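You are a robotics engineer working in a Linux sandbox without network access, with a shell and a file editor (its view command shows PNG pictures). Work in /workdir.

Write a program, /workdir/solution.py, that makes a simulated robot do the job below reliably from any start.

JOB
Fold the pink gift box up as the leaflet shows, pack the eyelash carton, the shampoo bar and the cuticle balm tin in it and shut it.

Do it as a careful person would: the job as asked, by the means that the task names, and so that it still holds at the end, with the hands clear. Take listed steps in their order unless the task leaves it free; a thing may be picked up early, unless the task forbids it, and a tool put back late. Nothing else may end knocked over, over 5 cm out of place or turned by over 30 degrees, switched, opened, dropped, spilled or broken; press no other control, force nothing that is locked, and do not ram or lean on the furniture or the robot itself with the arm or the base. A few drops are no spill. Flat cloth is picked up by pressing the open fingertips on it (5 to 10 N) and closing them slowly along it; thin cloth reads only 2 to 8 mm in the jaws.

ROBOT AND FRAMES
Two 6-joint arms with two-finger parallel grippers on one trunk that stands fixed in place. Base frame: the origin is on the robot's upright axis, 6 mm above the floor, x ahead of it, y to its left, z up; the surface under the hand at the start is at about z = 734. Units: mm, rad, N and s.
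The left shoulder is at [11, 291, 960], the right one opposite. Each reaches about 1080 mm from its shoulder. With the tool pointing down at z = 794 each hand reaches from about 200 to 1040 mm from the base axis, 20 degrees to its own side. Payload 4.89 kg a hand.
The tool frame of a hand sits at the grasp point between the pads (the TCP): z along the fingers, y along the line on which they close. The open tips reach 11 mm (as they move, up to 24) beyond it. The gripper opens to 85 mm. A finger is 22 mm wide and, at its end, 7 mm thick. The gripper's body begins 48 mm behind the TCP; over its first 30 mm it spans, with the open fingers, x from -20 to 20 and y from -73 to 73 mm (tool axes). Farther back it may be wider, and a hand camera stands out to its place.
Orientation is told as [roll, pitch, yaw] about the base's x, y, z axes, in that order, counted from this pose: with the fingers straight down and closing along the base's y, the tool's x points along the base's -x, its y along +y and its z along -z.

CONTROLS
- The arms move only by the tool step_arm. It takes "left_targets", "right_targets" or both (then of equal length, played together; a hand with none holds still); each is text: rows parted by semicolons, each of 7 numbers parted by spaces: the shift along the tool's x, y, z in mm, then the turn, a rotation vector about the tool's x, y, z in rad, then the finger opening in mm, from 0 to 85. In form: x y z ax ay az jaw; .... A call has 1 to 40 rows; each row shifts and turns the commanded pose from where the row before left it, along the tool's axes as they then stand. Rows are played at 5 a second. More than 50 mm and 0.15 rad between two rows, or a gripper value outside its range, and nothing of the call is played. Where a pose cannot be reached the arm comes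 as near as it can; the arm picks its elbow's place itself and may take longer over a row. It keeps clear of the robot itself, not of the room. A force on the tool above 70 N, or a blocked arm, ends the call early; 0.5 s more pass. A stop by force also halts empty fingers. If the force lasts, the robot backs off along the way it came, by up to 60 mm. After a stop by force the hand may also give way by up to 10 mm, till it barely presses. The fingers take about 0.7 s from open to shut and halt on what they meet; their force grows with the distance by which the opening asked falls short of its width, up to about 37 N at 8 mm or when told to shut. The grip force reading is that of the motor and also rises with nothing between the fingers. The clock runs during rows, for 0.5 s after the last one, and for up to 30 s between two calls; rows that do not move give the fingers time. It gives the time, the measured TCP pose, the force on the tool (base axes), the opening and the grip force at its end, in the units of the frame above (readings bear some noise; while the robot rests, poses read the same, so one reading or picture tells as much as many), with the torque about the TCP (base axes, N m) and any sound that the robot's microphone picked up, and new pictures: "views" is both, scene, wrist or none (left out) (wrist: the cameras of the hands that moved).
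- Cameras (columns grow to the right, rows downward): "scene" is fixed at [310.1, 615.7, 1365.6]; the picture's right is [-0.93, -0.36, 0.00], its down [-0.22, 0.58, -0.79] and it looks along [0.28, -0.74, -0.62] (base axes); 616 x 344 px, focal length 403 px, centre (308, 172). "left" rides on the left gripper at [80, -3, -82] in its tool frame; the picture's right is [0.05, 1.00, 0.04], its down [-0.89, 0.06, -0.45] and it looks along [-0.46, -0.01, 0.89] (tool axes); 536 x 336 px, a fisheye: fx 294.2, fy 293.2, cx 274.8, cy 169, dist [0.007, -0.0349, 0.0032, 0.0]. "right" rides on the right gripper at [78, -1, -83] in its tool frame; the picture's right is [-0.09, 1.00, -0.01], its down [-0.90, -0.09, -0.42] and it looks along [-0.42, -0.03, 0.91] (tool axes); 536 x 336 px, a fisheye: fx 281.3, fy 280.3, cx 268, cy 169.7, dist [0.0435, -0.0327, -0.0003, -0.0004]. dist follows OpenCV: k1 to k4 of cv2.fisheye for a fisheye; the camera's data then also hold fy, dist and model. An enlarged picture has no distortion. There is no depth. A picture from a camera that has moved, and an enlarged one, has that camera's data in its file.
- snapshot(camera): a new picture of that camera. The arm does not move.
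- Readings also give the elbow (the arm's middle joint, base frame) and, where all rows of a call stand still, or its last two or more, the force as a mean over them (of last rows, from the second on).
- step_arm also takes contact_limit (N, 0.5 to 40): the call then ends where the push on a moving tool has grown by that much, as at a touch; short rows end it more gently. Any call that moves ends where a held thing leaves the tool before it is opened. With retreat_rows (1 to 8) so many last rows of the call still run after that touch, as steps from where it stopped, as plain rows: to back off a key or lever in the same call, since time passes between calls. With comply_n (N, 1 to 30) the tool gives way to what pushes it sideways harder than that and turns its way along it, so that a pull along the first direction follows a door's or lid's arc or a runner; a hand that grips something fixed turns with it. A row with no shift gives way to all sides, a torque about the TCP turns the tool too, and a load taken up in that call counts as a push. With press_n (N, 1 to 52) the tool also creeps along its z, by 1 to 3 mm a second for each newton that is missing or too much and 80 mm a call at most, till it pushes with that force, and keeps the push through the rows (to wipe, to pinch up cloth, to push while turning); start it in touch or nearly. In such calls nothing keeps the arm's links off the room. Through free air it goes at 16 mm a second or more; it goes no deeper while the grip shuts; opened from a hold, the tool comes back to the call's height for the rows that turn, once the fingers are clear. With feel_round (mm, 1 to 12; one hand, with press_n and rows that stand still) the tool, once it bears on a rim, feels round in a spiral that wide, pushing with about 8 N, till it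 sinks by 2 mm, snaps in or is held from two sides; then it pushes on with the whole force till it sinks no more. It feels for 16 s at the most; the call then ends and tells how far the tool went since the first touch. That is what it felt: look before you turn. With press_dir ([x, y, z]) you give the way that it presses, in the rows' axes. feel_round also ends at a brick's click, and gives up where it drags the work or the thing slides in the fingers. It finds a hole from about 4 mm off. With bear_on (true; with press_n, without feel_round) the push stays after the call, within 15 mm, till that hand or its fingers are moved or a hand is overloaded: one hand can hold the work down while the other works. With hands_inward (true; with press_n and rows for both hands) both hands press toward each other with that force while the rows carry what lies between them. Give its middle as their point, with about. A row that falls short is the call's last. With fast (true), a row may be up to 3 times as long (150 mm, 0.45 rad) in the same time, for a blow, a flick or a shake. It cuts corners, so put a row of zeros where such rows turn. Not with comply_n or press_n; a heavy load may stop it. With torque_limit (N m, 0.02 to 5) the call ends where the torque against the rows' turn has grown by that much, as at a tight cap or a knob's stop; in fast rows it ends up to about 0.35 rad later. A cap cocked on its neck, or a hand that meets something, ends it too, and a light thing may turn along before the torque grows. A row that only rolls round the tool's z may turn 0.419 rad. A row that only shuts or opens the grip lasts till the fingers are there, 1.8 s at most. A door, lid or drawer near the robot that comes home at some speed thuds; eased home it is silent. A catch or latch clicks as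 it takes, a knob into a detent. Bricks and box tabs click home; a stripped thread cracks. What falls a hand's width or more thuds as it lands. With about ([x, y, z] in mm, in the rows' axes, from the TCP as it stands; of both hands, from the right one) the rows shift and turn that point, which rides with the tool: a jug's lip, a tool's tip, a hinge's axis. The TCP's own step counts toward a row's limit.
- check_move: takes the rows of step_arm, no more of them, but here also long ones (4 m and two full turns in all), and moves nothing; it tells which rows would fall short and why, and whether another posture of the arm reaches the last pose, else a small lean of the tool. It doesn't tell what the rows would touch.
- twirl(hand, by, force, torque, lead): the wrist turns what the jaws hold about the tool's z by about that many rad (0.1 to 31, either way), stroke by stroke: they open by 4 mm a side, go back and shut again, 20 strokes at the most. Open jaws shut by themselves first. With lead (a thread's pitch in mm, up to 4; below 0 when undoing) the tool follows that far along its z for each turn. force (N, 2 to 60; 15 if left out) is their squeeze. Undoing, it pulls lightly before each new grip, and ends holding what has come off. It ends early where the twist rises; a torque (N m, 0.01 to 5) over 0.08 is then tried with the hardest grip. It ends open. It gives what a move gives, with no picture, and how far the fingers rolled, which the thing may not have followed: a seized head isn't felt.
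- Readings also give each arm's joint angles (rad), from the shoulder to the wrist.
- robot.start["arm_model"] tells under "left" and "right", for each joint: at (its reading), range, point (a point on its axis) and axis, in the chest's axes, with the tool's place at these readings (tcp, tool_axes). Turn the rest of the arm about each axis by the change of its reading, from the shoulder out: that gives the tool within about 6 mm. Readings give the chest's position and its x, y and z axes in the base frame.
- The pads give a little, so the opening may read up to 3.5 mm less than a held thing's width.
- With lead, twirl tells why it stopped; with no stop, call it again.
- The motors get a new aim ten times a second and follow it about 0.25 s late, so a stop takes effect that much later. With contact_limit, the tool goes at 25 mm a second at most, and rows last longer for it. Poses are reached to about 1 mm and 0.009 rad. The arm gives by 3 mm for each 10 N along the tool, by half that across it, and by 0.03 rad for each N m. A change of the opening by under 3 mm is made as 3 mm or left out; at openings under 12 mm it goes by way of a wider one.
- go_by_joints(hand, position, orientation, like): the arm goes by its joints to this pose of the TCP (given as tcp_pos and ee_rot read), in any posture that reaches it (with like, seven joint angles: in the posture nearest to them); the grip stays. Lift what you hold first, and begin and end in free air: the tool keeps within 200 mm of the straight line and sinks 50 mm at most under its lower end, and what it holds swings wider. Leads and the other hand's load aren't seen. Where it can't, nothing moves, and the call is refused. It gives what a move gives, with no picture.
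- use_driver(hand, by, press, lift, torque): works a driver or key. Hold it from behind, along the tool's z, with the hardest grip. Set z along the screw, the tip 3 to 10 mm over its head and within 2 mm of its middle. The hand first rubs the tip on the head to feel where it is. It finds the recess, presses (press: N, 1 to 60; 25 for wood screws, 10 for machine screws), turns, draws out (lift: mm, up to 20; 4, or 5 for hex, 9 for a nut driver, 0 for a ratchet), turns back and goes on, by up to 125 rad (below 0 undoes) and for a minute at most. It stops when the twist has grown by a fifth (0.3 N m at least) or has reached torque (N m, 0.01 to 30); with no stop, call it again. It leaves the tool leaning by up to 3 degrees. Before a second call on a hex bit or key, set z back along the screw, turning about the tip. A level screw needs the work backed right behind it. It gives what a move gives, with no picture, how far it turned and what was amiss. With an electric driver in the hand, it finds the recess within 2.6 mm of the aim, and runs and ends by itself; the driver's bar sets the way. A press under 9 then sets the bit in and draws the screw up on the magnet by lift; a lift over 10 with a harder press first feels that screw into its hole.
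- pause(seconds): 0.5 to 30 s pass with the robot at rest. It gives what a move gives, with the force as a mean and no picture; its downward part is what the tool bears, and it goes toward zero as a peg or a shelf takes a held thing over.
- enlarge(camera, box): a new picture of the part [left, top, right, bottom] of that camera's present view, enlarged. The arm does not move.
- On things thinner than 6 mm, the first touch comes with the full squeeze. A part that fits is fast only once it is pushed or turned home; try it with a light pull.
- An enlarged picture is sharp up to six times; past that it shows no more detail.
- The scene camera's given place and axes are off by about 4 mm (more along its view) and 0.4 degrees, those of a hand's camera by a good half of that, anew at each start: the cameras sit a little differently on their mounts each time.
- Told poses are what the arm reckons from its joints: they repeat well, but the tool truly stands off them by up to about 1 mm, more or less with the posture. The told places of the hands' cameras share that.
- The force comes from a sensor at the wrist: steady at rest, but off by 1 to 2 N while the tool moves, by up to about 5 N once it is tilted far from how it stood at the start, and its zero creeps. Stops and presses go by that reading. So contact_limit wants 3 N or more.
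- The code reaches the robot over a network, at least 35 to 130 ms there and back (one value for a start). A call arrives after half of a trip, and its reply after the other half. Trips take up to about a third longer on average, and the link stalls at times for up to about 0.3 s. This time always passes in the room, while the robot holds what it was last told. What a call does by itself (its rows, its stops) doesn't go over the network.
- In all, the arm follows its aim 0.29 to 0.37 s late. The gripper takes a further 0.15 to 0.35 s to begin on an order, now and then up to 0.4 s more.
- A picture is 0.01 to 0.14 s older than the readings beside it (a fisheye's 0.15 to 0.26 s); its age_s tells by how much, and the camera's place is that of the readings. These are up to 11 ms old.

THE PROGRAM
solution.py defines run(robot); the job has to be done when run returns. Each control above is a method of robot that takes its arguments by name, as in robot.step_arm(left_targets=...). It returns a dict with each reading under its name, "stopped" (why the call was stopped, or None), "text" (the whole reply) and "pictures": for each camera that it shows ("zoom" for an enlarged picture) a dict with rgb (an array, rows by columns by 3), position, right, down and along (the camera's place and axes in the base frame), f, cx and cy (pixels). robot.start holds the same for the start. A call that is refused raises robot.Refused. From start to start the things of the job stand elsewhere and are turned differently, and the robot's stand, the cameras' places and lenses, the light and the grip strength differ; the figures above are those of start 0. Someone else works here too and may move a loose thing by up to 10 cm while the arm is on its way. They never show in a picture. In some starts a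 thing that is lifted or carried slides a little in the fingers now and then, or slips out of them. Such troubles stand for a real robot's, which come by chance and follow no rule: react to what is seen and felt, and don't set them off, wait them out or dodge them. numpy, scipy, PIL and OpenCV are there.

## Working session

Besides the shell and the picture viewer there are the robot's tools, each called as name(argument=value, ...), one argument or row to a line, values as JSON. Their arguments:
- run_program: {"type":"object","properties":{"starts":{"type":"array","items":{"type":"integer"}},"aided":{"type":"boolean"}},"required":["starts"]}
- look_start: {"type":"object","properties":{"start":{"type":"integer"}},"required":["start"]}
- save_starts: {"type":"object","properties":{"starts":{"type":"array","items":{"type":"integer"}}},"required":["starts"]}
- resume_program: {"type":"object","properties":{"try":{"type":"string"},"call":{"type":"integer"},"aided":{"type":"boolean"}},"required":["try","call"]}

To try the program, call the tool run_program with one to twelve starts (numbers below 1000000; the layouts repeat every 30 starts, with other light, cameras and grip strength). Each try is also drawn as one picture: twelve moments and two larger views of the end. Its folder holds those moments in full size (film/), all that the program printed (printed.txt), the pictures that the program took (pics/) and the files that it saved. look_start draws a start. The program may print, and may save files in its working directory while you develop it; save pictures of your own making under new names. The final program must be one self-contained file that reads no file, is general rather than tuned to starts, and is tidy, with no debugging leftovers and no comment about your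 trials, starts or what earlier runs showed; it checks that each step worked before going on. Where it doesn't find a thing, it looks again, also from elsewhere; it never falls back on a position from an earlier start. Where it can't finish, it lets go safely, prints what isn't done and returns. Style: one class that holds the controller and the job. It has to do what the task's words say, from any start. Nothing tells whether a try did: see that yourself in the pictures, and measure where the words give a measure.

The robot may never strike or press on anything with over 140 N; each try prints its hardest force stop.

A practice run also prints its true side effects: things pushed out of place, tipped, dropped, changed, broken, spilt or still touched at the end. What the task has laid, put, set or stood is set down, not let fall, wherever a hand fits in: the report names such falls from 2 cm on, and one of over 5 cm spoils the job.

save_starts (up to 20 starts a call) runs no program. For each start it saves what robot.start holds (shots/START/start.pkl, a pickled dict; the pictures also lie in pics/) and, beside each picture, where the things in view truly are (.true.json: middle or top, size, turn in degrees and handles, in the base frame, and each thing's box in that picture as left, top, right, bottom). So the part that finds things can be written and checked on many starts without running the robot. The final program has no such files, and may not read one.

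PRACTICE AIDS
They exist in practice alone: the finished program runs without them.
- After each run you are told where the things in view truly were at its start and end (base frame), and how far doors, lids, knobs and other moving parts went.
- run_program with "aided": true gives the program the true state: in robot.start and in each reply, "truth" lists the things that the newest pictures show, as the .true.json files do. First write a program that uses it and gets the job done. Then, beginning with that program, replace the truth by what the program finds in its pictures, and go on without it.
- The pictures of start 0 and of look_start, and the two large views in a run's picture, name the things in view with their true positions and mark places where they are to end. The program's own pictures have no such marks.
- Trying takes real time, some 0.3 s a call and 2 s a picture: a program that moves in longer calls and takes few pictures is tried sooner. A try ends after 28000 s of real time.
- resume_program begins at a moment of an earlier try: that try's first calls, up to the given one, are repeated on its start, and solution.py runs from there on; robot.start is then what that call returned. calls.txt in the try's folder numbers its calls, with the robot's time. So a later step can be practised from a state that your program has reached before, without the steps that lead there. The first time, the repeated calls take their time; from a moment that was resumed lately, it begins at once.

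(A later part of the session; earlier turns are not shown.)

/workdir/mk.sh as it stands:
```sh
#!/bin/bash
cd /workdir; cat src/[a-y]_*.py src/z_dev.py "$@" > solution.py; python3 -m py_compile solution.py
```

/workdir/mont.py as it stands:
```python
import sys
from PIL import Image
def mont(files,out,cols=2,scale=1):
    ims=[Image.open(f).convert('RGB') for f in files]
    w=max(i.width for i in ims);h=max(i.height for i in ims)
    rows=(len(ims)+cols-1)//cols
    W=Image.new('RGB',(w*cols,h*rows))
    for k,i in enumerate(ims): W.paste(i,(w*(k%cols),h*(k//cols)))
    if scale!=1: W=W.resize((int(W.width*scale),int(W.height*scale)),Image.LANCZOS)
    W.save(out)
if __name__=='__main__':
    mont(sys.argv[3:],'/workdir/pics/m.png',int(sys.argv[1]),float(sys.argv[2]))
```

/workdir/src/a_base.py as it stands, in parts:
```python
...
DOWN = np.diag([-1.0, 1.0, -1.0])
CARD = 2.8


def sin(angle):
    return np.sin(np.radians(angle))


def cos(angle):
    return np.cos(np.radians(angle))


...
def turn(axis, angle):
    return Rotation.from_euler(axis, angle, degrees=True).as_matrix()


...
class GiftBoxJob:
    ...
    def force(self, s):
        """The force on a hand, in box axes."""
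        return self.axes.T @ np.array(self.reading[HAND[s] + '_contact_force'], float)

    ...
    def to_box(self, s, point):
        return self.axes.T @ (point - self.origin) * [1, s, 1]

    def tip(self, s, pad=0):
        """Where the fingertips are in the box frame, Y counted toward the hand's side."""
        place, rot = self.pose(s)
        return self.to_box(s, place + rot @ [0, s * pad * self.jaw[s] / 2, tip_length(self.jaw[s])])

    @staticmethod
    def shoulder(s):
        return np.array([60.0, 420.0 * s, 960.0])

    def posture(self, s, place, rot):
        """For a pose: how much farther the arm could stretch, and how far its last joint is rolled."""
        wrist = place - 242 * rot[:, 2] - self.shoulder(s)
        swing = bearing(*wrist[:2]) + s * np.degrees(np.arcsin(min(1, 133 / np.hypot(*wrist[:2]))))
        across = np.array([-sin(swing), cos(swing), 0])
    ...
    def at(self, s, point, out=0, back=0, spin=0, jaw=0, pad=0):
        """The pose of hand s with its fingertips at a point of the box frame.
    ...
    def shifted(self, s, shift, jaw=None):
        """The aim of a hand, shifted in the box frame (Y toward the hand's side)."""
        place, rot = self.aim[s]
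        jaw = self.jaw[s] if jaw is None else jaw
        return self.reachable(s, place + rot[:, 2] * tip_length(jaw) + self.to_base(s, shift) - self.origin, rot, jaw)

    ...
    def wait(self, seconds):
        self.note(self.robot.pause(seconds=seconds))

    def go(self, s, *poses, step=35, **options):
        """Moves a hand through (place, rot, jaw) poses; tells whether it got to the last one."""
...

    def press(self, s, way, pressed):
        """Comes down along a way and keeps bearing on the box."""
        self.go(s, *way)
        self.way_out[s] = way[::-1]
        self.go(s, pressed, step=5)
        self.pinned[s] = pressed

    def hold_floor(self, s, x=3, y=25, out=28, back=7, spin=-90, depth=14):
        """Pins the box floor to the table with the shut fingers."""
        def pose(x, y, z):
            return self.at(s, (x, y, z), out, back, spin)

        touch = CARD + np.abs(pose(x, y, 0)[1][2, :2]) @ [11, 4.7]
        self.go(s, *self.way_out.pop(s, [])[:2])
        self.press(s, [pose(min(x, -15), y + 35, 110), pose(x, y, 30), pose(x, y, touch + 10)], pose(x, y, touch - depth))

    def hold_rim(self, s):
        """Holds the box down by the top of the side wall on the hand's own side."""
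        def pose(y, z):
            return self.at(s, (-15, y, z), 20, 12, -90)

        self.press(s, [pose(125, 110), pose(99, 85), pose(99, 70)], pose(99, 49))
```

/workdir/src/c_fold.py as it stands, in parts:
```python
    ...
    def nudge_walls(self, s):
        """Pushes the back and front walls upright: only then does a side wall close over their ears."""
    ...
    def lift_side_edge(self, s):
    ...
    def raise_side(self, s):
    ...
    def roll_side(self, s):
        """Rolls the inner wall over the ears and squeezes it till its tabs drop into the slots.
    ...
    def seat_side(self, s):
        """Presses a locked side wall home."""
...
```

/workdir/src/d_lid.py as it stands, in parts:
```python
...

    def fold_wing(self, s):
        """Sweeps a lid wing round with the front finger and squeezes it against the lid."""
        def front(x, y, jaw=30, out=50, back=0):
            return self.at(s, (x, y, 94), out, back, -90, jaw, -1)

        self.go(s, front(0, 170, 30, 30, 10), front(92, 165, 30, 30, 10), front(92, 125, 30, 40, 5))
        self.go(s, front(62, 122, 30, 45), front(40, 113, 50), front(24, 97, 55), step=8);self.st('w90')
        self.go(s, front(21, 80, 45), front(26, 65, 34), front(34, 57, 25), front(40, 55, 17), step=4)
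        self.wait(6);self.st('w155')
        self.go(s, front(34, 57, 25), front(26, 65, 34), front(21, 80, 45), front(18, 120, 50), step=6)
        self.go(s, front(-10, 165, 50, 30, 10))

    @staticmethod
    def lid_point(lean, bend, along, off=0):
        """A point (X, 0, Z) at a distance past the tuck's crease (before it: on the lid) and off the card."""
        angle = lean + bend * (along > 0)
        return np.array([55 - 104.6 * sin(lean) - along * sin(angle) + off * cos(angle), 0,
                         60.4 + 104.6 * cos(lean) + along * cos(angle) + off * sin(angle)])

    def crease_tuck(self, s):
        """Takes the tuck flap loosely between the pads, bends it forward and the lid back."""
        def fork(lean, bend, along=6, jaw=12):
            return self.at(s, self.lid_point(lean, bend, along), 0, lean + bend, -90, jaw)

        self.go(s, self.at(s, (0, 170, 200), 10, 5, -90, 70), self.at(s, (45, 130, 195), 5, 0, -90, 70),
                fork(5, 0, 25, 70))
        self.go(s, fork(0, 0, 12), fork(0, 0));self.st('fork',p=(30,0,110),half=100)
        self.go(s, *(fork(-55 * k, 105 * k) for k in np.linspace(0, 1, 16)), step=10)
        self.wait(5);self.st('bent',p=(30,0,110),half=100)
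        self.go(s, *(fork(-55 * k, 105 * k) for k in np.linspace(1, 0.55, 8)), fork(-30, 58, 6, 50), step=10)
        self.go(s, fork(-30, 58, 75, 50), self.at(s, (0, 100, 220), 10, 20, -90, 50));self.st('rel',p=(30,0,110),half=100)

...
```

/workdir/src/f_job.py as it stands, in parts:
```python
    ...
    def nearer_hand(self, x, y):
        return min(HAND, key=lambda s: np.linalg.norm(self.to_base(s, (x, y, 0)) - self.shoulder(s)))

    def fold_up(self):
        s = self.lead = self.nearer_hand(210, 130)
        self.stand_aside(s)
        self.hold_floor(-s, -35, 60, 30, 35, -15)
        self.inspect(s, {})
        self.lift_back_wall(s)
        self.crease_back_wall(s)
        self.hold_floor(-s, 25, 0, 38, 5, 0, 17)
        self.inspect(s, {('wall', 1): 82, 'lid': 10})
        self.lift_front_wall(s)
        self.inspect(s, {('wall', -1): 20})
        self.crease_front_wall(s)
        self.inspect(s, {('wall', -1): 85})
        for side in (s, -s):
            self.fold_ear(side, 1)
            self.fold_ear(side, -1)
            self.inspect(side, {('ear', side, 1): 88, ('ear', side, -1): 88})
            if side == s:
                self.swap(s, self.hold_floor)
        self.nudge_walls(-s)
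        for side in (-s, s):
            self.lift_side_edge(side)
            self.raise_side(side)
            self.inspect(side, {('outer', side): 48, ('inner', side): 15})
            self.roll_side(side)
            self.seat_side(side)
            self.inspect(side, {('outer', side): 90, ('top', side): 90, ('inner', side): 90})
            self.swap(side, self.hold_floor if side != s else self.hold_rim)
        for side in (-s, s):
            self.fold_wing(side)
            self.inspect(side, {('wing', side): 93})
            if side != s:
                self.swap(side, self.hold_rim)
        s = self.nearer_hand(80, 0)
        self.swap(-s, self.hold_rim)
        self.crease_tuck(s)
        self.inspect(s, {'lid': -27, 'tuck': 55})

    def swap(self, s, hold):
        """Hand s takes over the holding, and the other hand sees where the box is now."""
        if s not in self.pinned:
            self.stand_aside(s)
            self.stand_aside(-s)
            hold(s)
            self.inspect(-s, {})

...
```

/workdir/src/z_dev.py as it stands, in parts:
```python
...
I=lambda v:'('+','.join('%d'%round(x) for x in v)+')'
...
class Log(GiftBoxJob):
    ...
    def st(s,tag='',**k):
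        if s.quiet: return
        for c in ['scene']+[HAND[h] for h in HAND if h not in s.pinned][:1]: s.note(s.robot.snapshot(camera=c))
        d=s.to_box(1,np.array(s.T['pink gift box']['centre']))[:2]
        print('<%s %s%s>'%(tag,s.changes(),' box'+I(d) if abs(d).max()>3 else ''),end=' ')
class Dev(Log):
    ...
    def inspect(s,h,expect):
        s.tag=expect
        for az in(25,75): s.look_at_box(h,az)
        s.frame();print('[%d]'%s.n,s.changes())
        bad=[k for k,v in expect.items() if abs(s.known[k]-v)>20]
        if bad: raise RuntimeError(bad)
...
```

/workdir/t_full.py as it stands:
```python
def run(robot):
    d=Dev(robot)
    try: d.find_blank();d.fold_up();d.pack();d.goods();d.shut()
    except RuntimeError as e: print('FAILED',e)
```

```bash
cd /workdir && python3 - <<'E'
import re
p='src/a_base.py';t=open(p).read()
a=t.index('    def press(');b=t.index('    def hold_floor')
t=t[:a]+'''    def press(self, s, way, push):
        """Comes down along a way that ends 10 mm over the card, and keeps bearing on it."""
        self.go(s, *way)
        self.way_out[s] = way[::-1]
        free = self.force(s)[2]
        self.go(s, self.shifted(s, (0, 0, -18)), step=5)
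        for _ in range(3):
            missing = push - (self.force(s)[2] - free)
            if missing < 3:
                break
            self.go(s, self.shifted(s, (0, 0, -min(missing / 2.6, 7))), step=5)
        self.pinned[s] = (*self.aim[s], self.jaw[s]);print('press',I(self.force(s)),I(self.tip(s)),end=' ')

'''+t[b:]
t=t.replace("spin=-90, depth=14):","spin=-90, push=30):").replace("pose(x, y, touch + 10)], pose(x, y, touch - depth))","pose(x, y, touch + 10)], push)")
t=t.replace("pose(99, 85), pose(99, 70)], pose(99, 49))","pose(99, 85), pose(99, 70)], 24)")
open(p,'w').write(t)
p='src/d_lid.py';t=open(p).read()
a=t.index('    def fold_wing');b=t.index('    @staticmethod')
t=t[:a]+'''    def fold_wing(self, s):
        """Twists a lid wing forward between loose fingers, then squeezes it against the lid."""
        def pose(point, swing, out, jaw, pad=0):
            frame = turn('y', -lean)
            a, b, c = Rotation.from_matrix(frame @ turn('z', swing - 90) @ turn('y', -out)).as_euler('XYZ', True)
            return self.at(s, LID_CREASE + frame @ point, -a, -b, c, jaw, pad)

        def fork(a, jaw=12, away=0):
            out = np.interp(a, [0, 90], [22, 35])
            radius = 19 + away * sin(out)
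            return pose((-radius * sin(a), 82 + radius * cos(a), 50 + away * cos(out)), a, out, jaw)

        def front(x, y, jaw, z=56):
            return pose((x, y, z), 0, np.interp(y, [70, 130], [44, 28]), jaw, -1)

        for lean in range(3, 25, 3):
            if self.posture(s, *front(-15, 55, 17)[:2])[0] > 14:
                break
        print('lean',lean,end=' ')
        self.go(s, self.at(s, (0, 180, 180), 20, 10, -90, 70), fork(0, 70, 60), fork(0, 70), fork(0))
        self.go(s, *map(fork, range(10, 131, 10)))
        self.wait(3);self.st('w130')
        self.go(s, *map(fork, range(120, 69, -10)), fork(65, 40), fork(65, 40, 65))
        self.go(s, front(-10, 135, 40, 105), front(0, 130, 40));self.st('w65')
        self.go(s, front(-18, 118, 50), front(-35, 99, 58), step=8)
        self.go(s, front(-36, 80, 47), front(-30, 65, 35), front(-21, 57, 25), front(-15, 55, 17), step=4)
        self.wait(6);self.st('w155')
        self.go(s, front(-21, 57, 25), front(-30, 65, 35), front(-36, 80, 47), front(-38, 125, 50), step=6)
        self.go(s, self.at(s, (-10, 175, 130), 25, 10, -90, 50))

'''+t[b:]
open(p,'w').write(t)
p='src/a_base.py';t=open(p).read()
t=t.replace("CARD = 2.8\n","CARD = 2.8\nLID_CREASE = np.array([55, 0, 60.4])\n");open(p,'w').write(t)
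p='src/f_job.py';t=open(p).read()
a=t.index("            if side == s:\n                self.swap(s, self.hold_floor)");b=t.index("        s = self.nearer_hand(80, 0)")
t=t[:a]+'''            self.swap(side, self.hold_floor)
        self.nudge_walls(s)
        for side in (s, -s):
            self.lift_side_edge(side)
            self.raise_side(side)
            self.inspect(side, {('outer', side): 48, ('inner', side): 15})
            self.roll_side(side)
            self.seat_side(side)
            self.inspect(side, {('outer', side): 90, ('top', side): 90, ('inner', side): 90})
            self.pinned.pop(s, None)
            self.swap(s, self.hold_floor if side == s else self.hold_rim)
        for side in (-s, s):
            self.swap(-side, self.hold_rim)
            self.fold_wing(side)
            self.inspect(side, {('wing', side): 93})
'''+t[b:]
t=t.replace("25, 0, 38, 5, 0, 17)","25, 0, 38, 5, 0, 36)")
open(p,'w').write(t)
p='src/z_dev.py';t=open(p).read()
t=t.replace("""' box'+I(d) if abs(d).max()>3 else ''),end=' ')""","""(' box'+I(d) if abs(d).max()>3 else '')+''.join(' F'+I(s.force(h)) for h in s.pinned if np.linalg.norm(s.force(h))>45)),end=' ')""")
open(p,'w').write(t)
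E
./mk.sh t_full.py && sed -i "s/'both',/'both','on_lid',/" reach.py && python3 reach.py
```

```text
[(np.float64(-21.0), np.float64(21.0)), (np.float64(-24.0), np.float64(-24.0))] -10.768847319271162
0 l 2247  
1 l 2244  
2 r 2283 fold_wingR:12 putR:5 push_asideR:13 
3 r 2282  
4 l 2250  
5 r 2290  
6 r 2269  
7 l 2225  
8 r 2144  
9 l 2239  
10 l 2221  
11 l 2224  
12 r 2099 fold_earL:20 raise_sideL:9 fold_wingL:12 
13 l 2259 fold_wingR:12 putR:3 push_asideR:11 
14 l 2221 fold_earR:6 fold_wingR:3 
15 l 2249  
16 l 2236  
17 l 2228  
18 l 2232 lift_back_wallL:3 crease_back_wallL:5 fold_wingR:3 push_asideR:9 
19 l 2223 fold_wingR:8 putR:7 push_asideR:15 
```

run_program(
  starts=[2,12,13,14,15],
  aided=true,
)

```text
start 2: the program ran to its end; ended at 927 s after 1010 calls; force stops 0; side effects: gift box is still touched; picture: runs/038_start2/film.png
truly, at the start (base frame, mm): pink gift box middle [699.0, 273.0, 743.0], turned -127.0 degrees; eyelash carton middle [711.0, -15.0, 756.0], turned -76.0 degrees; pink gift box inside top [703.0, 270.0, 744.0], turned -127.0 degrees; shampoo bar middle [802.0, -49.0, 756.0], turned -53.0 degrees; cuticle balm tin middle [903.0, -28.0, 756.0], turned 119.0 degrees; pink gift box front wall middle [633.0, 322.0, 743.0], turned to 0.0 degrees (shut 90.0, open 0.0); pink gift box right front ear middle [566.0, 230.0, 743.0], turned to -0.0 degrees (shut 90.0, open 0.0); pink gift box left front ear middle [701.0, 413.0, 743.0], turned to -0.0 degrees (shut 90.0, open 0.0); pink gift box right outer wall middle [626.0, 174.0, 743.0], turned to -0.0 degrees (shut 90.0, open 0.0); pink gift box right wall top middle [607.0, 147.0, 743.0], turned to 0.0 degrees (shut 90.0, open 0.0); pink gift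 box left outer wall middle [773.0, 371.0, 743.0], turned to -0.0 degrees (shut 90.0, open 0.0); pink gift box right inner wall middle [587.0, 121.0, 743.0], turned to 0.0 degrees (shut 90.0, open 0.0); pink gift box back wall middle [767.0, 223.0, 743.0], turned to -0.0 degrees (shut 90.0, open 0.0); pink gift box left wall top middle [792.0, 398.0, 743.0], turned to 0.0 degrees (shut 90.0, open 0.0); pink gift box right back ear middle [698.0, 132.0, 743.0], turned to 0.0 degrees (shut 90.0, open 0.0); pink gift box left inner wall middle [812.0, 424.0, 743.0], turned to 0.0 degrees (shut 90.0, open 0.0)
truly, at the end (base frame, mm): pink gift box middle [701.0, 274.0, 743.0], turned -127.0 degrees; eyelash carton middle [711.0, -15.0, 756.0], turned -76.0 degrees; pink gift box inside top [704.0, 271.0, 744.0], turned -127.0 degrees; shampoo bar middle [802.0, -49.0, 756.0], turned -53.0 degrees; cuticle balm tin middle [903.0, -28.0, 756.0], turned 119.0 degrees; pink gift box left front ear middle [703.0, 414.0, 743.0], turned to 0.0 degrees (shut 90.0, open 0.0); pink gift box left outer wall middle [775.0, 372.0, 743.0], turned to 0.0 degrees (shut 90.0, open 0.0); pink gift box front wall middle [634.0, 323.0, 743.0], turned to 0.0 degrees (shut 90.0, open 0.0); pink gift box left wall top middle [794.0, 398.0, 743.0], turned to -0.0 degrees (shut 90.0, open 0.0); pink gift box left inner wall middle [814.0, 424.0, 743.0], turned to 0.0 degrees (shut 90.0, open 0.0); pink gift box left back ear middle [835.0, 315.0, 743.0], turned to 0.0 degrees (shut 90.0, open 0.0); pink gift box back wall middle [768.0, 223.0, 743.0], turned to -0.0 degrees (shut 90.0, open 0.0); pink gift box right front ear middle [567.0, 232.0, 743.0], turned to -0.0 degrees (shut 90.0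, open 0.0); pink gift box right outer wall middle [627.0, 175.0, 743.0], turned to -0.0 degrees (shut 90.0, open 0.0); pink gift box left lid wing middle [896.0, 257.0, 743.0], turned to 0.0 degrees (shut 90.0, open 0.0); pink gift box lid middle [833.0, 174.0, 743.0], turned to 0.0 degrees (shut 90.0, open 0.0)
truly, parts that move: pink gift box front wall turns from 90 (shut) to 0 (open) degrees: 0 at the start, 0 to 0 on the way, 0 at the end; pink gift box right front ear turns from 90 (shut) to 0 (open) degrees: -0 at the start, -0 to -0 on the way, -0 at the end; pink gift box left front ear turns from 90 (shut) to 0 (open) degrees: -0 at the start, -0 to -0 on the way, 0 at the end; pink gift box right outer wall turns from 90 (shut) to 0 (open) degrees: -0 at the start, -0 to -0 on the way, -0 at the end; pink gift box right wall top turns from 90 (shut) to 0 (open) degrees: 0 at the start, 0 to 0 on the way, -0 at the end; pink gift box left outer wall turns from 90 (shut) to 0 (open) degrees: -0 at the start, -0 to -0 on the way, 0 at the end; pink gift box right inner wall turns from 90 (shut) to 0 (open) degrees: 0 at the start, 0 to 0 on the way, -0 at the end; pink gift box back wall turns from 90 (shut) to 0 (open) degrees: -0 at the start, -0 to -0 on the way, -0 at the end
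y 22.0 mm and 0.']
  [993] ['right hand out of reach, approached as far as the arm can: row 1 (row 1: the arm would meet the other arm; short by 22.0 mm and 0.']
  [994] ['right hand out of reach, approached as far as the arm can: row 1 (row 1: the arm would meet the other arm; short by 22.0 mm and 0.']
  [995] ['right hand out of reach, approached as far as the arm can: row 1 (row 1: the arm would meet the other arm; short by 22.0 mm and 0.']
  [996] ['right hand out of reach, approached as far as the arm can: row 1 (row 1: the arm would meet the other arm; short by 22.0 mm and 0.']
  [997] ['right hand out of reach, approached as far as the arm can: row 1 (row 1: the arm would meet the other arm; short by 22.0 mm and 0.']
  [998] ['right hand out of reach, approached as far as the arm can: row 1 (row 1: the arm would meet the other arm; short by 22.0 mm and 0.']
  [999] ['right hand out of reach, approached as far as the arm can: row 1 (row 1: the arm would meet the other arm; short by 22.0 mm and 0.']
  [1000] ['right hand out of reach, approached as far as the arm can: row 1 (row 1: the arm would meet the other arm; short by 22.0 mm and 0.']
  [1001] ['right hand out of reach, approached as far as the arm can: row 1 (row 1: the arm would meet the other arm; short by 22.0 mm and 0.']
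  [1002] ['right hand out of reach, approached as far as the arm can: row 1 (row 1: the arm would meet the other arm; short by 22.0 mm and 0.']
  [1003] ['right hand out of reach, approached as far as the arm can: row 1 (row 1: the arm would meet the other arm; short by 22.0 mm and 0.']
  [1004] ['right hand out of reach, approached as far as the arm can: row 1 (row 1: the arm would meet the other arm; short by 22.0 mm and 0.']
  [1005] ['right hand out of reach, approached as far as the arm can: row 1 (row 1: the arm would meet the other arm; short by 22.0 mm and 0.']
  [1006] ['right hand out of reach, approached as far as the arm can: row 1 (row 1: the arm would meet the other arm; short by 22.0 mm and 0.']
  [1007] ['right hand out of reach, approached as far as the arm can: row 1 (row 1: the arm would meet the other arm; short by 22.0 mm and 0.']
  [1008] ['right hand out of reach, approached as far as the arm can: row 1 (row 1: the arm would meet the other arm; short by 22.0 mm and 0.']
  [1009] ['right hand out of reach, approached as far as the arm can: row 1 (row 1: the arm would meet the other arm; short by 22.0 mm and 0.']
FAILED maximum recursion depth exceeded

start 12: the program ran to its end; ended at 810 s after 473 calls; force stops 0; side effects: none; picture: runs/038_start12/film.png
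truly, at the start (base frame, mm): pink gift box middle [670.0, -140.0, 749.0], turned -150.0 degrees; eyelash carton middle [510.0, -405.0, 762.0], turned 48.0 degrees; pink gift box inside top [672.0, -144.0, 751.0], turned -150.0 degrees; shampoo bar middle [603.0, -445.0, 764.0], turned -171.0 degrees; cuticle balm tin middle [625.0, -511.0, 762.0], turned 41.0 degrees; pink gift box front wall middle [628.0, -69.0, 749.0], turned to 0.0 degrees (shut 90.0, open 0.0); pink gift box right front ear middle [530.0, -127.0, 749.0], turned to -0.0 degrees (shut 90.0, open 0.0); pink gift box left front ear middle [727.0, -12.0, 749.0], turned to -0.0 degrees (shut 90.0, open 0.0); pink gift box right outer wall middle [563.0, -202.0, 749.0], turned to -0.0 degrees (shut 90.0, open 0.0); pink gift box right wall top middle [535.0, -219.0, 749.0], turned to 0.0 degrees (shut 90.0, open 0.0); gift goods board middle [582.0, -458.0, 751.0], turned 39.0 degrees; pink gift box right inner wall middle [507.0, -235.0, 749.0], turned to 0.0 degrees (shut 90.0, open 0.0); pink gift box left outer wall middle [776.0, -79.0, 749.0], turned to -0.0 degrees (shut 90.0, open 0.0); pink gift box back wall middle [712.0, -213.0, 749.0], turned to -0.0 degrees (shut 90.0, open 0.0); pink gift box left wall top middle [804.0, -62.0, 749.0], turned to 0.0 degrees (shut 90.0, open 0.0); pink gift box right back ear middle [613.0, -269.0, 749.0], turned to 0.0 degrees (shut 90.0, open 0.0)
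truly, at the end (base frame, mm): pink gift box middle [678.0, -148.0, 749.0], turned -146.0 degrees; eyelash carton middle [686.0, -143.0, 777.0], turned 34.0 degrees; pink gift box inside top [681.0, -152.0, 751.0], turned -146.0 degrees; shampoo bar middle [655.0, -179.0, 760.0], turned 123.0 degrees; cuticle balm tin middle [713.0, -139.0, 759.0], turned 32.0 degrees; pink gift box left wall top middle [753.0, -98.0, 808.0], turned to 93.1 degrees (shut 90.0, open 0.0); pink gift box left outer wall middle [756.0, -96.0, 779.0], turned to 89.5 degrees (shut 90.0, open 0.0); pink gift box left inner wall middle [750.0, -100.0, 779.0], turned to 86.2 degrees (shut 90.0, open 0.0); pink gift box left lid wing middle [746.0, -104.0, 784.0], turned to 93.6 degrees (shut 90.0, open 0.0); pink gift box lid middle [679.0, -149.0, 806.0], turned to 91.3 degrees (shut 90.0, open 0.0); pink gift box front wall middle [648.0, -104.0, 778.0], turned to 89.3 degrees (shut 90.0, open 0.0); pink gift box tuck flap middle [650.0, -106.0, 778.0], turned to 88.2 degrees (shut 90.0, open 0.0); pink gift box right wall top middle [604.0, -199.0, 808.0], turned to 93.9 degrees (shut 90.0, open 0.0); pink gift box back wall middle [709.0, -193.0, 779.0], turned to 91.1 degrees (shut 90.0, open 0.0); pink gift box right lid wing middle [612.0, -195.0, 784.0], turned to 92.7 degrees (shut 90.0, open 0.0); pink gift box right outer wall middle [601.0, -201.0, 779.0], turned to 89.6 degrees (shut 90.0, open 0.0)
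truly, parts that move: pink gift box front wall turns from 90 (shut) to 0 (open) degrees: 0 at the start, 0 to 147.3 on the way, 89.3 at the end; pink gift box right front ear turns from 90 (shut) to 0 (open) degrees: -0 at the start, -29.2 to 150.9 on the way, 89.5 at the end; pink gift box left front ear turns from 90 (shut) to 0 (open) degrees: -0 at the start, -29.2 to 150.7 on the way, 89.5 at the end; pink gift box right outer wall turns from 90 (shut) to 0 (open) degrees: -0 at the start, -0 to 90.6 on the way, 89.6 at the end; pink gift box right wall top turns from 90 (shut) to 0 (open) degrees: 0 at the start, -0.3 to 96.1 on the way, 93.9 at the end; pink gift box right inner wall turns from 90 (shut) to 0 (open) degrees: 0 at the start, 0 to 110 on the way, 85.4 at the end; pink gift box left outer wall turns from 90 (shut) to 0 (open) degrees: -0 at the start, -0 to 90.4 on the way, 89.5 at the end; pink gift box back wall turns from 90 (shut) to 0 (open) degrees: -0 at the start, -0 to 145.8 on the way, 91.1 at the end
press (-7,-6,28) (-35,60,9) [31] 
<50 l=47 rlw=4> <125 bw=94 rlw=8> <145 bw=146 l=-1 lbe=-26 rbe=-26 rlw=2 box(1,4)> press (-9,-6,35) (25,-1,4) [63] bw=76 l=11 lbe=-11 rbe=-11
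<48 fw=45 box(4,1)> [79] fw=18
<145 fw=147 lfe=-29 rfe=-29> [91] fw=86 lfe=-13 rfe=-13
<ear rbe=145> <ear fw=82 rbe=85 rfe=151> [109] rfe=89
press (-2,-6,30) (4,24,7) [121] 
<ear bw=81 lbe=148> <ear lbe=87 lfe=151> [139] lfe=89
press (-10,-6,30) (3,25,7) [151] 
<nudged bw=86 fw=86 l=8> <60 riw=31 rwt=11 box(2,5)> <105 riw=24 row=90 box(2,5)> [180] riw=13 row=44 rwt=1
<44 rbe=89 riw=62 row=89 rwt=96> <drag riw=101 rwt=80 box(0,-4)> [203] riw=85 rwt=94
press (1,-2,27) (1,26,7) [214] bw=88
<60 liw=34 lwt=12> <105 liw=27> [234] liw=14 low=44 lwt=1
<44 lbe=90 liw=59 low=90 lwt=97> <drag liw=99 lwt=81> [257] liw=94 lwt=86
press (0,-3,22) (-15,97,60) [268] bw=89 fw=89
lean 21 <w130 l=14 liw=86 llw=121 lwt=93 rlw=-1> <w65 llw=69> <w155 l=18 llw=159> [290] l=12 llw=94
press (-3,-1,22) (-16,99,58) [302] 
lean 3 <w130 l=6 rlw=118> <w65 l=8 rlw=67> <w155 l=6 rlw=157> [324] l=8 rlw=93
<fork l=2> <bent bw=87 l=-48 tf=96> <rel bw=89 l=-26 tf=55> [342] 
   foot 8.7 grip w 47.5 f 32.5
<down > [377] 
   foot 8.3 grip w 50.5 f 26.1
<down > [408] 
   foot 8.8 grip w 43.5 f 6.1
<down > [439] 
shampoo bar (12,-37,12) -1 0; cuticle balm tin (11,35,11) 88 0; eyelash carton (0,10,29) -90 3; <20 bw=91 l=18 tf=66> <50 l=43 tf=73> <54 l=47 tf=108> <73 l=67 tf=104> <91 l=87 tf=93> <rel > <press l=91 tf=88> <rel > [473]

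start 13: the program ran to its end; ended at 899 s after 998 calls; force stops 0; side effects: none; picture: runs/038_start13/film.png
truly, at the start (base frame, mm): pink gift box middle [414.0, 444.0, 737.0], turned -111.0 degrees; eyelash carton middle [671.0, -71.0, 751.0], turned 4.0 degrees; pink gift box inside top [417.0, 443.0, 739.0], turned -111.0 degrees; shampoo bar middle [653.0, 6.0, 752.0], turned -80.0 degrees; cuticle balm tin middle [657.0, 106.0, 752.0], turned 27.0 degrees; gift goods board middle [668.0, 15.0, 739.0], turned -174.0 degrees; pink gift box left back ear middle [531.0, 521.0, 737.0], turned to 0.0 degrees (shut 90.0, open 0.0); pink gift box left lid wing middle [606.0, 481.0, 737.0], turned to 0.0 degrees (shut 90.0, open 0.0); pink gift box left outer wall middle [458.0, 559.0, 737.0], turned to -0.0 degrees (shut 90.0, open 0.0); pink gift box left wall top middle [470.0, 589.0, 737.0], turned to 0.0 degrees (shut 90.0, open 0.0); pink gift box left inner wall middle [481.0, 620.0, 737.0], turned to 0.0 degrees (shut 90.0, open 0.0); pink gift box lid middle [568.0, 385.0, 737.0], turned to -0.0 degrees (shut 90.0, open 0.0); pink gift box back wall middle [492.0, 414.0, 737.0], turned to -0.0 degrees (shut 90.0, open 0.0); pink gift box tuck flap middle [641.0, 356.0, 737.0], turned to -0.0 degrees (shut 90.0, open 0.0); pink gift box left front ear middle [378.0, 580.0, 737.0], turned to -0.0 degrees (shut 90.0, open 0.0); pink gift box right lid wing middle [531.0, 288.0, 737.0], turned to 0.0 degrees (shut 90.0, open 0.0)
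truly, at the end (base frame, mm): pink gift box middle [414.0, 444.0, 737.0], turned -111.0 degrees; eyelash carton middle [671.0, -71.0, 751.0], turned 4.0 degrees; pink gift box inside top [417.0, 443.0, 739.0], turned -111.0 degrees; shampoo bar middle [653.0, 6.0, 752.0], turned -80.0 degrees; cuticle balm tin middle [657.0, 106.0, 752.0], turned 27.0 degrees; pink gift box left inner wall middle [481.0, 620.0, 737.0], turned to 0.0 degrees (shut 90.0, open 0.0); pink gift box left wall top middle [470.0, 589.0, 737.0], turned to 0.0 degrees (shut 90.0, open 0.0); pink gift box left outer wall middle [458.0, 559.0, 737.0], turned to -0.0 degrees (shut 90.0, open 0.0); pink gift box left front ear middle [378.0, 580.0, 737.0], turned to -0.0 degrees (shut 90.0, open 0.0); pink gift box left back ear middle [531.0, 521.0, 737.0], turned to 0.0 degrees (shut 90.0, open 0.0); pink gift box front wall middle [336.0, 474.0, 737.0], turned to 0.0 degrees (shut 90.0, open 0.0); pink gift box right outer wall middle [370.0, 329.0, 737.0], turned to -0.0 degrees (shut 90.0, open 0.0); pink gift box right wall top middle [358.0, 299.0, 737.0], turned to 0.0 degrees (shut 90.0, open 0.0); pink gift box right inner wall middle [346.0, 268.0, 737.0], turned to 0.0 degrees (shut 90.0, open 0.0); pink gift box right front ear middle [296.0, 367.0, 737.0], turned to -0.0 degrees (shut 90.0, open 0.0); pink gift box left lid wing middle [606.0, 481.0, 737.0], turned to 0.0 degrees (shut 90.0, open 0.0)
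truly, parts that move: pink gift box left back ear turns from 90 (shut) to 0 (open) degrees: 0 at the start, 0 to 0 on the way, 0 at the end; pink gift box left lid wing turns from 90 (shut) to 0 (open) degrees: 0 at the start, 0 to 0 on the way, 0 at the end; pink gift box left outer wall turns from 90 (shut) to 0 (open) degrees: -0 at the start, -0 to -0 on the way, -0 at the end; pink gift box left wall top turns from 90 (shut) to 0 (open) degrees: 0 at the start, 0 to 0 on the way, 0 at the end; pink gift box left inner wall turns from 90 (shut) to 0 (open) degrees: 0 at the start, 0 to 0 on the way, 0 at the end; pink gift box lid turns from 90 (shut) to 0 (open) degrees: -0 at the start, -0 to -0 on the way, -0 at the end; pink gift box back wall turns from 90 (shut) to 0 (open) degrees: -0 at the start, -0 to -0 on the way, -0 at the end; pink gift box tuck flap turns from 90 (shut) to 0 (open) degrees: -0 at the start, -0 to -0 on the way, -0 at the end
m; short by 20.0 mm and 0.']
  [981] ['right hand out of reach, approached as far as the arm can: row 1 (row 1: the arm would meet the other arm; short by 20.0 mm and 0.']
  [982] ['right hand out of reach, approached as far as the arm can: row 1 (row 1: the arm would meet the other arm; short by 20.0 mm and 0.']
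  [983] ['right hand out of reach, approached as far as the arm can: row 1 (row 1: the arm would meet the other arm; short by 20.0 mm and 0.']
  [984] ['right hand out of reach, approached as far as the arm can: row 1 (row 1: the arm would meet the other arm; short by 20.0 mm and 0.']
  [985] ['right hand out of reach, approached as far as the arm can: row 1 (row 1: the arm would meet the other arm; short by 20.0 mm and 0.']
  [986] ['right hand out of reach, approached as far as the arm can: row 1 (row 1: the arm would meet the other arm; short by 20.0 mm and 0.']
  [987] ['right hand out of reach, approached as far as the arm can: row 1 (row 1: the arm would meet the other arm; short by 20.0 mm and 0.']
  [988] ['right hand out of reach, approached as far as the arm can: row 1 (row 1: the arm would meet the other arm; short by 20.0 mm and 0.']
  [989] ['right hand out of reach, approached as far as the arm can: row 1 (row 1: the arm would meet the other arm; short by 20.0 mm and 0.']
  [990] ['right hand out of reach, approached as far as the arm can: row 1 (row 1: the arm would meet the other arm; short by 20.0 mm and 0.']
  [991] ['right hand out of reach, approached as far as the arm can: row 1 (row 1: the arm would meet the other arm; short by 20.0 mm and 0.']
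  [992] ['right hand out of reach, approached as far as the arm can: row 1 (row 1: the arm would meet the other arm; short by 20.0 mm and 0.']
  [993] ['right hand out of reach, approached as far as the arm can: row 1 (row 1: the arm would meet the other arm; short by 20.0 mm and 0.']
  [994] ['right hand out of reach, approached as far as the arm can: row 1 (row 1: the arm would meet the other arm; short by 20.0 mm and 0.']
  [995] ['right hand out of reach, approached as far as the arm can: row 1 (row 1: the arm would meet the other arm; short by 20.0 mm and 0.']
  [996] ['right hand out of reach, approached as far as the arm can: row 1 (row 1: the arm would meet the other arm; short by 20.0 mm and 0.']
  [997] ['right hand out of reach, approached as far as the arm can: row 1 (row 1: the arm would meet the other arm; short by 20.0 mm and 0.']
FAILED maximum recursion depth exceeded

start 14: the program ran to its end; ended at 807 s after 494 calls; force stops 0; side effects: none; picture: runs/038_start14/film.png
truly, at the start (base frame, mm): pink gift box middle [594.0, 345.0, 738.0], turned -51.0 degrees; eyelash carton middle [746.0, -60.0, 751.0], turned 71.0 degrees; pink gift box inside top [597.0, 347.0, 740.0], turned -51.0 degrees; shampoo bar middle [685.0, -33.0, 752.0], turned -120.0 degrees; cuticle balm tin middle [606.0, 23.0, 752.0], turned 156.0 degrees; pink gift box left front ear middle [458.0, 382.0, 738.0], turned to -0.0 degrees (shut 90.0, open 0.0); pink gift box front wall middle [529.0, 292.0, 738.0], turned to 0.0 degrees (shut 90.0, open 0.0); pink gift box left outer wall middle [516.0, 440.0, 738.0], turned to -0.0 degrees (shut 90.0, open 0.0); gift goods board middle [693.0, -14.0, 740.0], turned -118.0 degrees; pink gift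 box left wall top middle [496.0, 466.0, 738.0], turned to 0.0 degrees (shut 90.0, open 0.0); pink gift box left inner wall middle [476.0, 491.0, 738.0], turned to 0.0 degrees (shut 90.0, open 0.0); pink gift box left back ear middle [586.0, 485.0, 738.0], turned to 0.0 degrees (shut 90.0, open 0.0); pink gift box back wall middle [659.0, 397.0, 738.0], turned to -0.0 degrees (shut 90.0, open 0.0); pink gift box right front ear middle [601.0, 205.0, 738.0], turned to -0.0 degrees (shut 90.0, open 0.0); pink gift box right outer wall middle [671.0, 249.0, 738.0], turned to -0.0 degrees (shut 90.0, open 0.0); pink gift box right wall top middle [691.0, 223.0, 738.0], turned to 0.0 degrees (shut 90.0, open 0.0)
truly, at the end (base frame, mm): pink gift box right wall top middle [655.0, 281.0, 797.0], turned to 90.1 degrees (shut 90.0, open 0.0); pink gift box right outer wall middle [657.0, 278.0, 768.0], turned to 89.5 degrees (shut 90.0, open 0.0); pink gift box right inner wall middle [653.0, 284.0, 768.0], turned to 89.2 degrees (shut 90.0, open 0.0); gift goods board middle [693.0, -14.0, 740.0], turned -118.0 degrees; pink gift box lid middle [602.0, 354.0, 795.0], turned to 91.5 degrees (shut 90.0, open 0.0); pink gift box front wall middle [558.0, 322.0, 767.0], turned to 89.3 degrees (shut 90.0, open 0.0); pink gift box tuck flap middle [560.0, 324.0, 767.0], turned to 88.1 degrees (shut 90.0, open 0.0); pink gift box left wall top middle [549.0, 427.0, 798.0], turned to 82.7 degrees (shut 90.0, open 0.0); pink gift box back wall middle [645.0, 385.0, 768.0], turned to 91.0 degrees (shut 90.0, open 0.0); pink gift box left lid wing middle [555.0, 420.0, 773.0], turned to 91.7 degrees (shut 90.0, open 0.0); pink gift box left outer wall middle [547.0, 430.0, 768.0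], turned to 89.6 degrees (shut 90.0, open 0.0); pink gift box left inner wall middle [551.0, 424.0, 769.0], turned to 96.5 degrees (shut 90.0, open 0.0); gift box leaflet middle [1059.0, 292.0, 869.0], turned -77.0 degrees
truly, parts that move: pink gift box left front ear turns from 90 (shut) to 0 (open) degrees: -0 at the start, -38.9 to 151.4 on the way, 89.5 at the end; pink gift box front wall turns from 90 (shut) to 0 (open) degrees: 0 at the start, 0 to 149.5 on the way, 89.3 at the end; pink gift box left outer wall turns from 90 (shut) to 0 (open) degrees: -0 at the start, -0 to 90.6 on the way, 89.6 at the end; pink gift box left wall top turns from 90 (shut) to 0 (open) degrees: 0 at the start, -0.2 to 94.7 on the way, 82.7 at the end; pink gift box left inner wall turns from 90 (shut) to 0 (open) degrees: 0 at the start, 0 to 107.6 on the way, 96.5 at the end; pink gift box left back ear turns from 90 (shut) to 0 (open) degrees: 0 at the start, -26.8 to 147.2 on the way, 89.5 at the end; pink gift box back wall turns from 90 (shut) to 0 (open) degrees: -0 at the start, -0 to 146 on the way, 91 at the end; pink gift box right front ear turns from 90 (shut) to 0 (open) degrees: -0 at the start, -38.9 to 151 on the way, 89.5 at the end
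press (-7,0,30) (-35,60,9) [32] 
<50 l=48 llw=4> <125 bw=95 llw=8> <145 bw=146 l=-2 lbe=-27 llw=1 rbe=-27> press (-11,1,34) (25,0,5) [64] bw=76 l=10 lbe=-12 rbe=-12
<48 fw=47 box(4,-1)> [79] fw=19
<145 fw=150 lfe=-39 rfe=-39> [91] fw=87 lfe=-18 rfe=-18
<ear lbe=147> <ear fw=83 lbe=86 lfe=151> [109] lfe=89
press (-7,1,31) (3,25,7) [120] 
<ear bw=80 rbe=150> <ear rbe=88 rfe=151> [138] rfe=89
press (-11,0,29) (4,26,7) [150] 
<nudged bw=85 fw=86 l=8> <60 liw=40 lwt=7> <105 liw=29 low=90 lwt=9> [178] liw=17 low=43 lwt=1
<44 lbe=90 liw=62 low=89 lwt=95> <drag liw=100 lwt=80 box(-1,3)> [201] liw=97 lwt=82
press (-1,-2,30) (2,26,7) [212] bw=88
<60 l=6 riw=36 rwt=10> <105 riw=28> [233] riw=15 row=43 rwt=1
<44 riw=60 row=90 rwt=96> <drag riw=100 rwt=80> [256] l=4 riw=89 rwt=90
press (-4,1,23) (-15,98,60) [266] bw=89 fw=89 l=8
lean 9 <w130 rlw=121> <w65 rlw=68> <w155 l=10 rlw=157> [288] rlw=92
press (-7,-1,23) (-15,100,59) [300] 
lean 3 <w130 l=4 llw=120 rbe=90> <w65 l=8 llw=68> <w155 l=5 llw=156> [322] l=8 llw=92
<fork l=2> <bent bw=87 l=-48 tf=97> <rel bw=89 l=-26 tf=56> [340] 
press (-6,0,24) (-16,99,59) [351] 
   foot 9.0 grip w 45.2 f 31.0
<down > [386] 
   foot 8.4 grip w 52.4 f 31.1
<down > [417] 
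   foot 8.8 grip w 49.0 f 5.8
<down > [448] 
shampoo bar (13,-34,12) -1 0; cuticle balm tin (10,35,12) -25 0; eyelash carton (2,8,28) 89 0; press (-7,-1,23) (-14,99,59) [460] 
<20 bw=91 l=18 tf=67> <50 l=45 tf=72> <54 l=50 tf=110> <73 l=67 tf=106> <91 l=89 tf=91 box(-4,1)> <rel  box(-4,1)> <press l=92 tf=88 box(-4,1)> <rel  box(-4,1)> [494]

start 15: the program ran to its end; ended at 356 s after 199 calls; force stops 1, the hardest at 70 N; side effects: gift box is still touched; picture: runs/038_start15/film.png
truly, at the start (base frame, mm): pink gift box middle [564.0, 13.0, 739.0], turned -57.0 degrees; eyelash carton middle [571.0, -372.0, 751.0], turned -174.0 degrees; pink gift box inside top [567.0, 15.0, 740.0], turned -57.0 degrees; shampoo bar middle [524.0, -285.0, 753.0], turned -8.0 degrees; cuticle balm tin middle [493.0, -221.0, 751.0], turned 109.0 degrees; pink gift box back wall middle [634.0, 58.0, 739.0], turned to -0.0 degrees (shut 90.0, open 0.0); pink gift box left outer wall middle [498.0, 117.0, 739.0], turned to -0.0 degrees (shut 90.0, open 0.0); pink gift box left back ear middle [572.0, 153.0, 739.0], turned to 0.0 degrees (shut 90.0, open 0.0); pink gift box left wall top middle [480.0, 145.0, 739.0], turned to 0.0 degrees (shut 90.0, open 0.0); pink gift box front wall middle [493.0, -31.0, 739.0], turned to 0.0 degrees (shut 90.0, open 0.0); pink gift box left front ear middle [433.0, 65.0, 739.0], turned to -0.0 degrees (shut 90.0, open 0.0); pink gift box left inner wall middle [463.0, 172.0, 739.0], turned to 0.0 degrees (shut 90.0, open 0.0); pink gift box lid middle [703.0, 102.0, 739.0], turned to -0.0 degrees (shut 90.0, open 0.0); pink gift box left lid wing middle [648.0, 190.0, 739.0], turned to 0.0 degrees (shut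 90.0, open 0.0); gift goods board middle [546.0, -301.0, 740.0], turned -155.0 degrees; pink gift box right back ear middle [694.0, -38.0, 739.0], turned to 0.0 degrees (shut 90.0, open 0.0)
truly, at the end (base frame, mm): pink gift box middle [566.0, 20.0, 739.0], turned -60.0 degrees; eyelash carton middle [571.0, -372.0, 751.0], turned -174.0 degrees; pink gift box inside top [570.0, 22.0, 740.0], turned -60.0 degrees; shampoo bar middle [524.0, -285.0, 753.0], turned -8.0 degrees; cuticle balm tin middle [493.0, -221.0, 751.0], turned 109.0 degrees; pink gift box right back ear middle [641.0, -43.0, 768.0], turned to 86.6 degrees (shut 90.0, open 0.0); pink gift box right front ear middle [584.0, -75.0, 769.0], turned to 88.9 degrees (shut 90.0, open 0.0); pink gift box back wall middle [615.0, 48.0, 768.0], turned to 85.5 degrees (shut 90.0, open 0.0); pink gift box front wall middle [518.0, -9.0, 768.0], turned to 85.4 degrees (shut 90.0, open 0.0); pink gift box right outer wall middle [629.0, -86.0, 739.0], turned to 0.5 degrees (shut 90.0, open 0.0); pink gift box lid middle [615.0, 48.0, 850.0], turned to 7.5 degrees (shut 90.0, open 0.0); pink gift box right wall top middle [645.0, -115.0, 739.0], turned to 0.0 degrees (shut 90.0, open 0.0); pink gift box right lid wing middle [667.0, -41.0, 850.0], turned to 0.0 degrees (shut 90.0, open 0.0); pink gift box left front ear middle [492.0, 81.0, 769.0], turned to 88.2 degrees (shut 90.0, open 0.0); pink gift box left back ear middle [548.0, 115.0, 768.0], turned to 85.2 degrees (shut 90.0, open 0.0); pink gift box right inner wall middle [662.0, -143.0, 739.0], turned to 0.0 degrees (shut 90.0, open 0.0)
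truly, parts that move: pink gift box back wall turns from 90 (shut) to 0 (open) degrees: -0 at the start, -0 to 146.6 on the way, 85.5 at the end; pink gift box left outer wall turns from 90 (shut) to 0 (open) degrees: -0 at the start, -0 to 91.2 on the way, 45.2 at the end; pink gift box left back ear turns from 90 (shut) to 0 (open) degrees: 0 at the start, -27.9 to 145 on the way, 85.2 at the end; pink gift box left wall top turns from 90 (shut) to 0 (open) degrees: 0 at the start, -0.2 to 94.6 on the way, 55.3 at the end; pink gift box front wall turns from 90 (shut) to 0 (open) degrees: 0 at the start, 0 to 148 on the way, 85.4 at the end; pink gift box left front ear turns from 90 (shut) to 0 (open) degrees: -0 at the start, -32.2 to 153.2 on the way, 88.2 at the end; pink gift box left inner wall turns from 90 (shut) to 0 (open) degrees: 0 at the start, 0 to 67.2 on the way, 38.1 at the end; pink gift box lid turns from 90 (shut) to 0 (open) degrees: -0 at the start, -2.5 to 47.9 on the way, 7.5 at the end
press (-6,3,32) (-35,60,9) [30] 
<50 l=48 llw=4> <125 bw=97 l=46 llw=9> <145 bw=147 l=-2 lbe=-28 llw=1 rbe=-28> press (-13,4,36) (25,0,4) [61] bw=76 l=10 lbe=-12 rbe=-12
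<48 fw=48 box(3,-1)> [76] fw=20
<145 fw=148 lfe=-32 rfe=-32> [88] fw=87 lfe=-14 rfe=-14
<ear lbe=145> <ear fw=82 lbe=85 lfe=152> [106] lfe=89
press (-3,5,28) (2,25,7) [117] 
<ear bw=81 rbe=148> <ear rbe=87 rfe=151> [135] rfe=89
press (-10,3,29) (3,25,7) [146] 
<nudged bw=86 fw=85 l=7> <60 liw=36 lwt=9> <105 liw=27 low=90> [174] liw=15 low=44 lwt=1
<44 lbe=89 liw=67 low=89 lwt=95 box(-1,4)> <drag  box(-1,6)>   [188] ['stopped in row 3 (right hand): the force on the tool passed its limit at 70 N (the readings are from after the stop); the commande']
  [190] ['stopped in row 1 (left hand): the held thing left the tool; the commanded pose is now the measured one']
[199] lbe=85 liw=38 low=45 lwt=55
FAILED [('outer', 1), ('top', 1), ('inner', 1)]
```

```bash
cd /workdir && cp -r src bak/src_038 && sed -n 174,192p runs/038_start15/calls.txt | tr '\n' ';'; ls runs/038_start15/pics | tail -12 | tr '\n' ' '; head -c 900 runs/038_start2/printed.txt; echo; head -c 600 runs/038_start13/printed.txt; python3 mont.py 3 1 $(ls runs/038_start15/pics/*.png | tail -6)
```

```text
174 318.9 s enlarge;175 322.6 s step_arm;176 327.1 s step_arm;177 330.3 s step_arm;178 332.8 s step_arm;179 332.9 s snapshot;180 333.0 s snapshot;181 334.3 s step_arm;182 335.2 s step_arm;183 336.1 s step_arm;184 337.6 s step_arm;185 337.8 s snapshot;186 337.9 s snapshot;187 339.2 s step_arm;188 340.6 s step_arm;189 341.4 s step_arm;190 343.7 s step_arm;191 344.8 s step_arm;192 347.1 s step_arm;208_scene.json 208_scene.png 209_left.json 209_left.png 214_scene.json 214_scene.png 215_left.json 215_left.png 225_zoom.json 225_zoom.png 229_zoom.json 229_zoom.png press (-2,-8,30) (-34,59,10)   [25] ['right hand out of reach, approached as far as the arm can: row 5 (row 5: the arm would meet the other arm; short by 10.0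 mm and 0.']
  [26] ['right hand out of reach, approached as far as the arm can: row 1 (row 1: the arm would meet the other arm; short by 22.0 mm and 0.']
  [27] ['right hand out of reach, approached as far as the arm can: row 1 (row 1: the arm would meet the other arm; short by 22.0 mm and 0.']
  [28] ['right hand out of reach, approached as far as the arm can: row 1 (row 1: the arm would meet the other arm; short by 22.0 mm and 0.']
  [29] ['right hand out of reach, approached as far as the arm can: row 1 (row 1: the arm would meet the other arm; short by 22.0 mm and 0.']
  [30] ['right hand out of reach, approached as far as the arm can: row 1 (row 1: the arm would meet the other arm; short by 22.0 mm and 0.']
  [31] ['right hand
  [11] ['right hand out of reach, approached as far as the arm can: row 12 (row 12: the arm would meet the other arm; short by 6.0 mm and 0']
  [12] ['right hand out of reach, approached as far as the arm can: row 1 (row 1: the arm would meet the other arm; short by 20.0 mm and 0.']
  [13] ['right hand out of reach, approached as far as the arm can: row 1 (row 1: the arm would meet the other arm; short by 20.0 mm and 0.']
  [14] ['right hand out of reach, approached as far as the arm can: row 1 (row 1: the arm would meet the other arm; short by 20.0 mm and 0.']
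  [15] ['right hand out of reach
```

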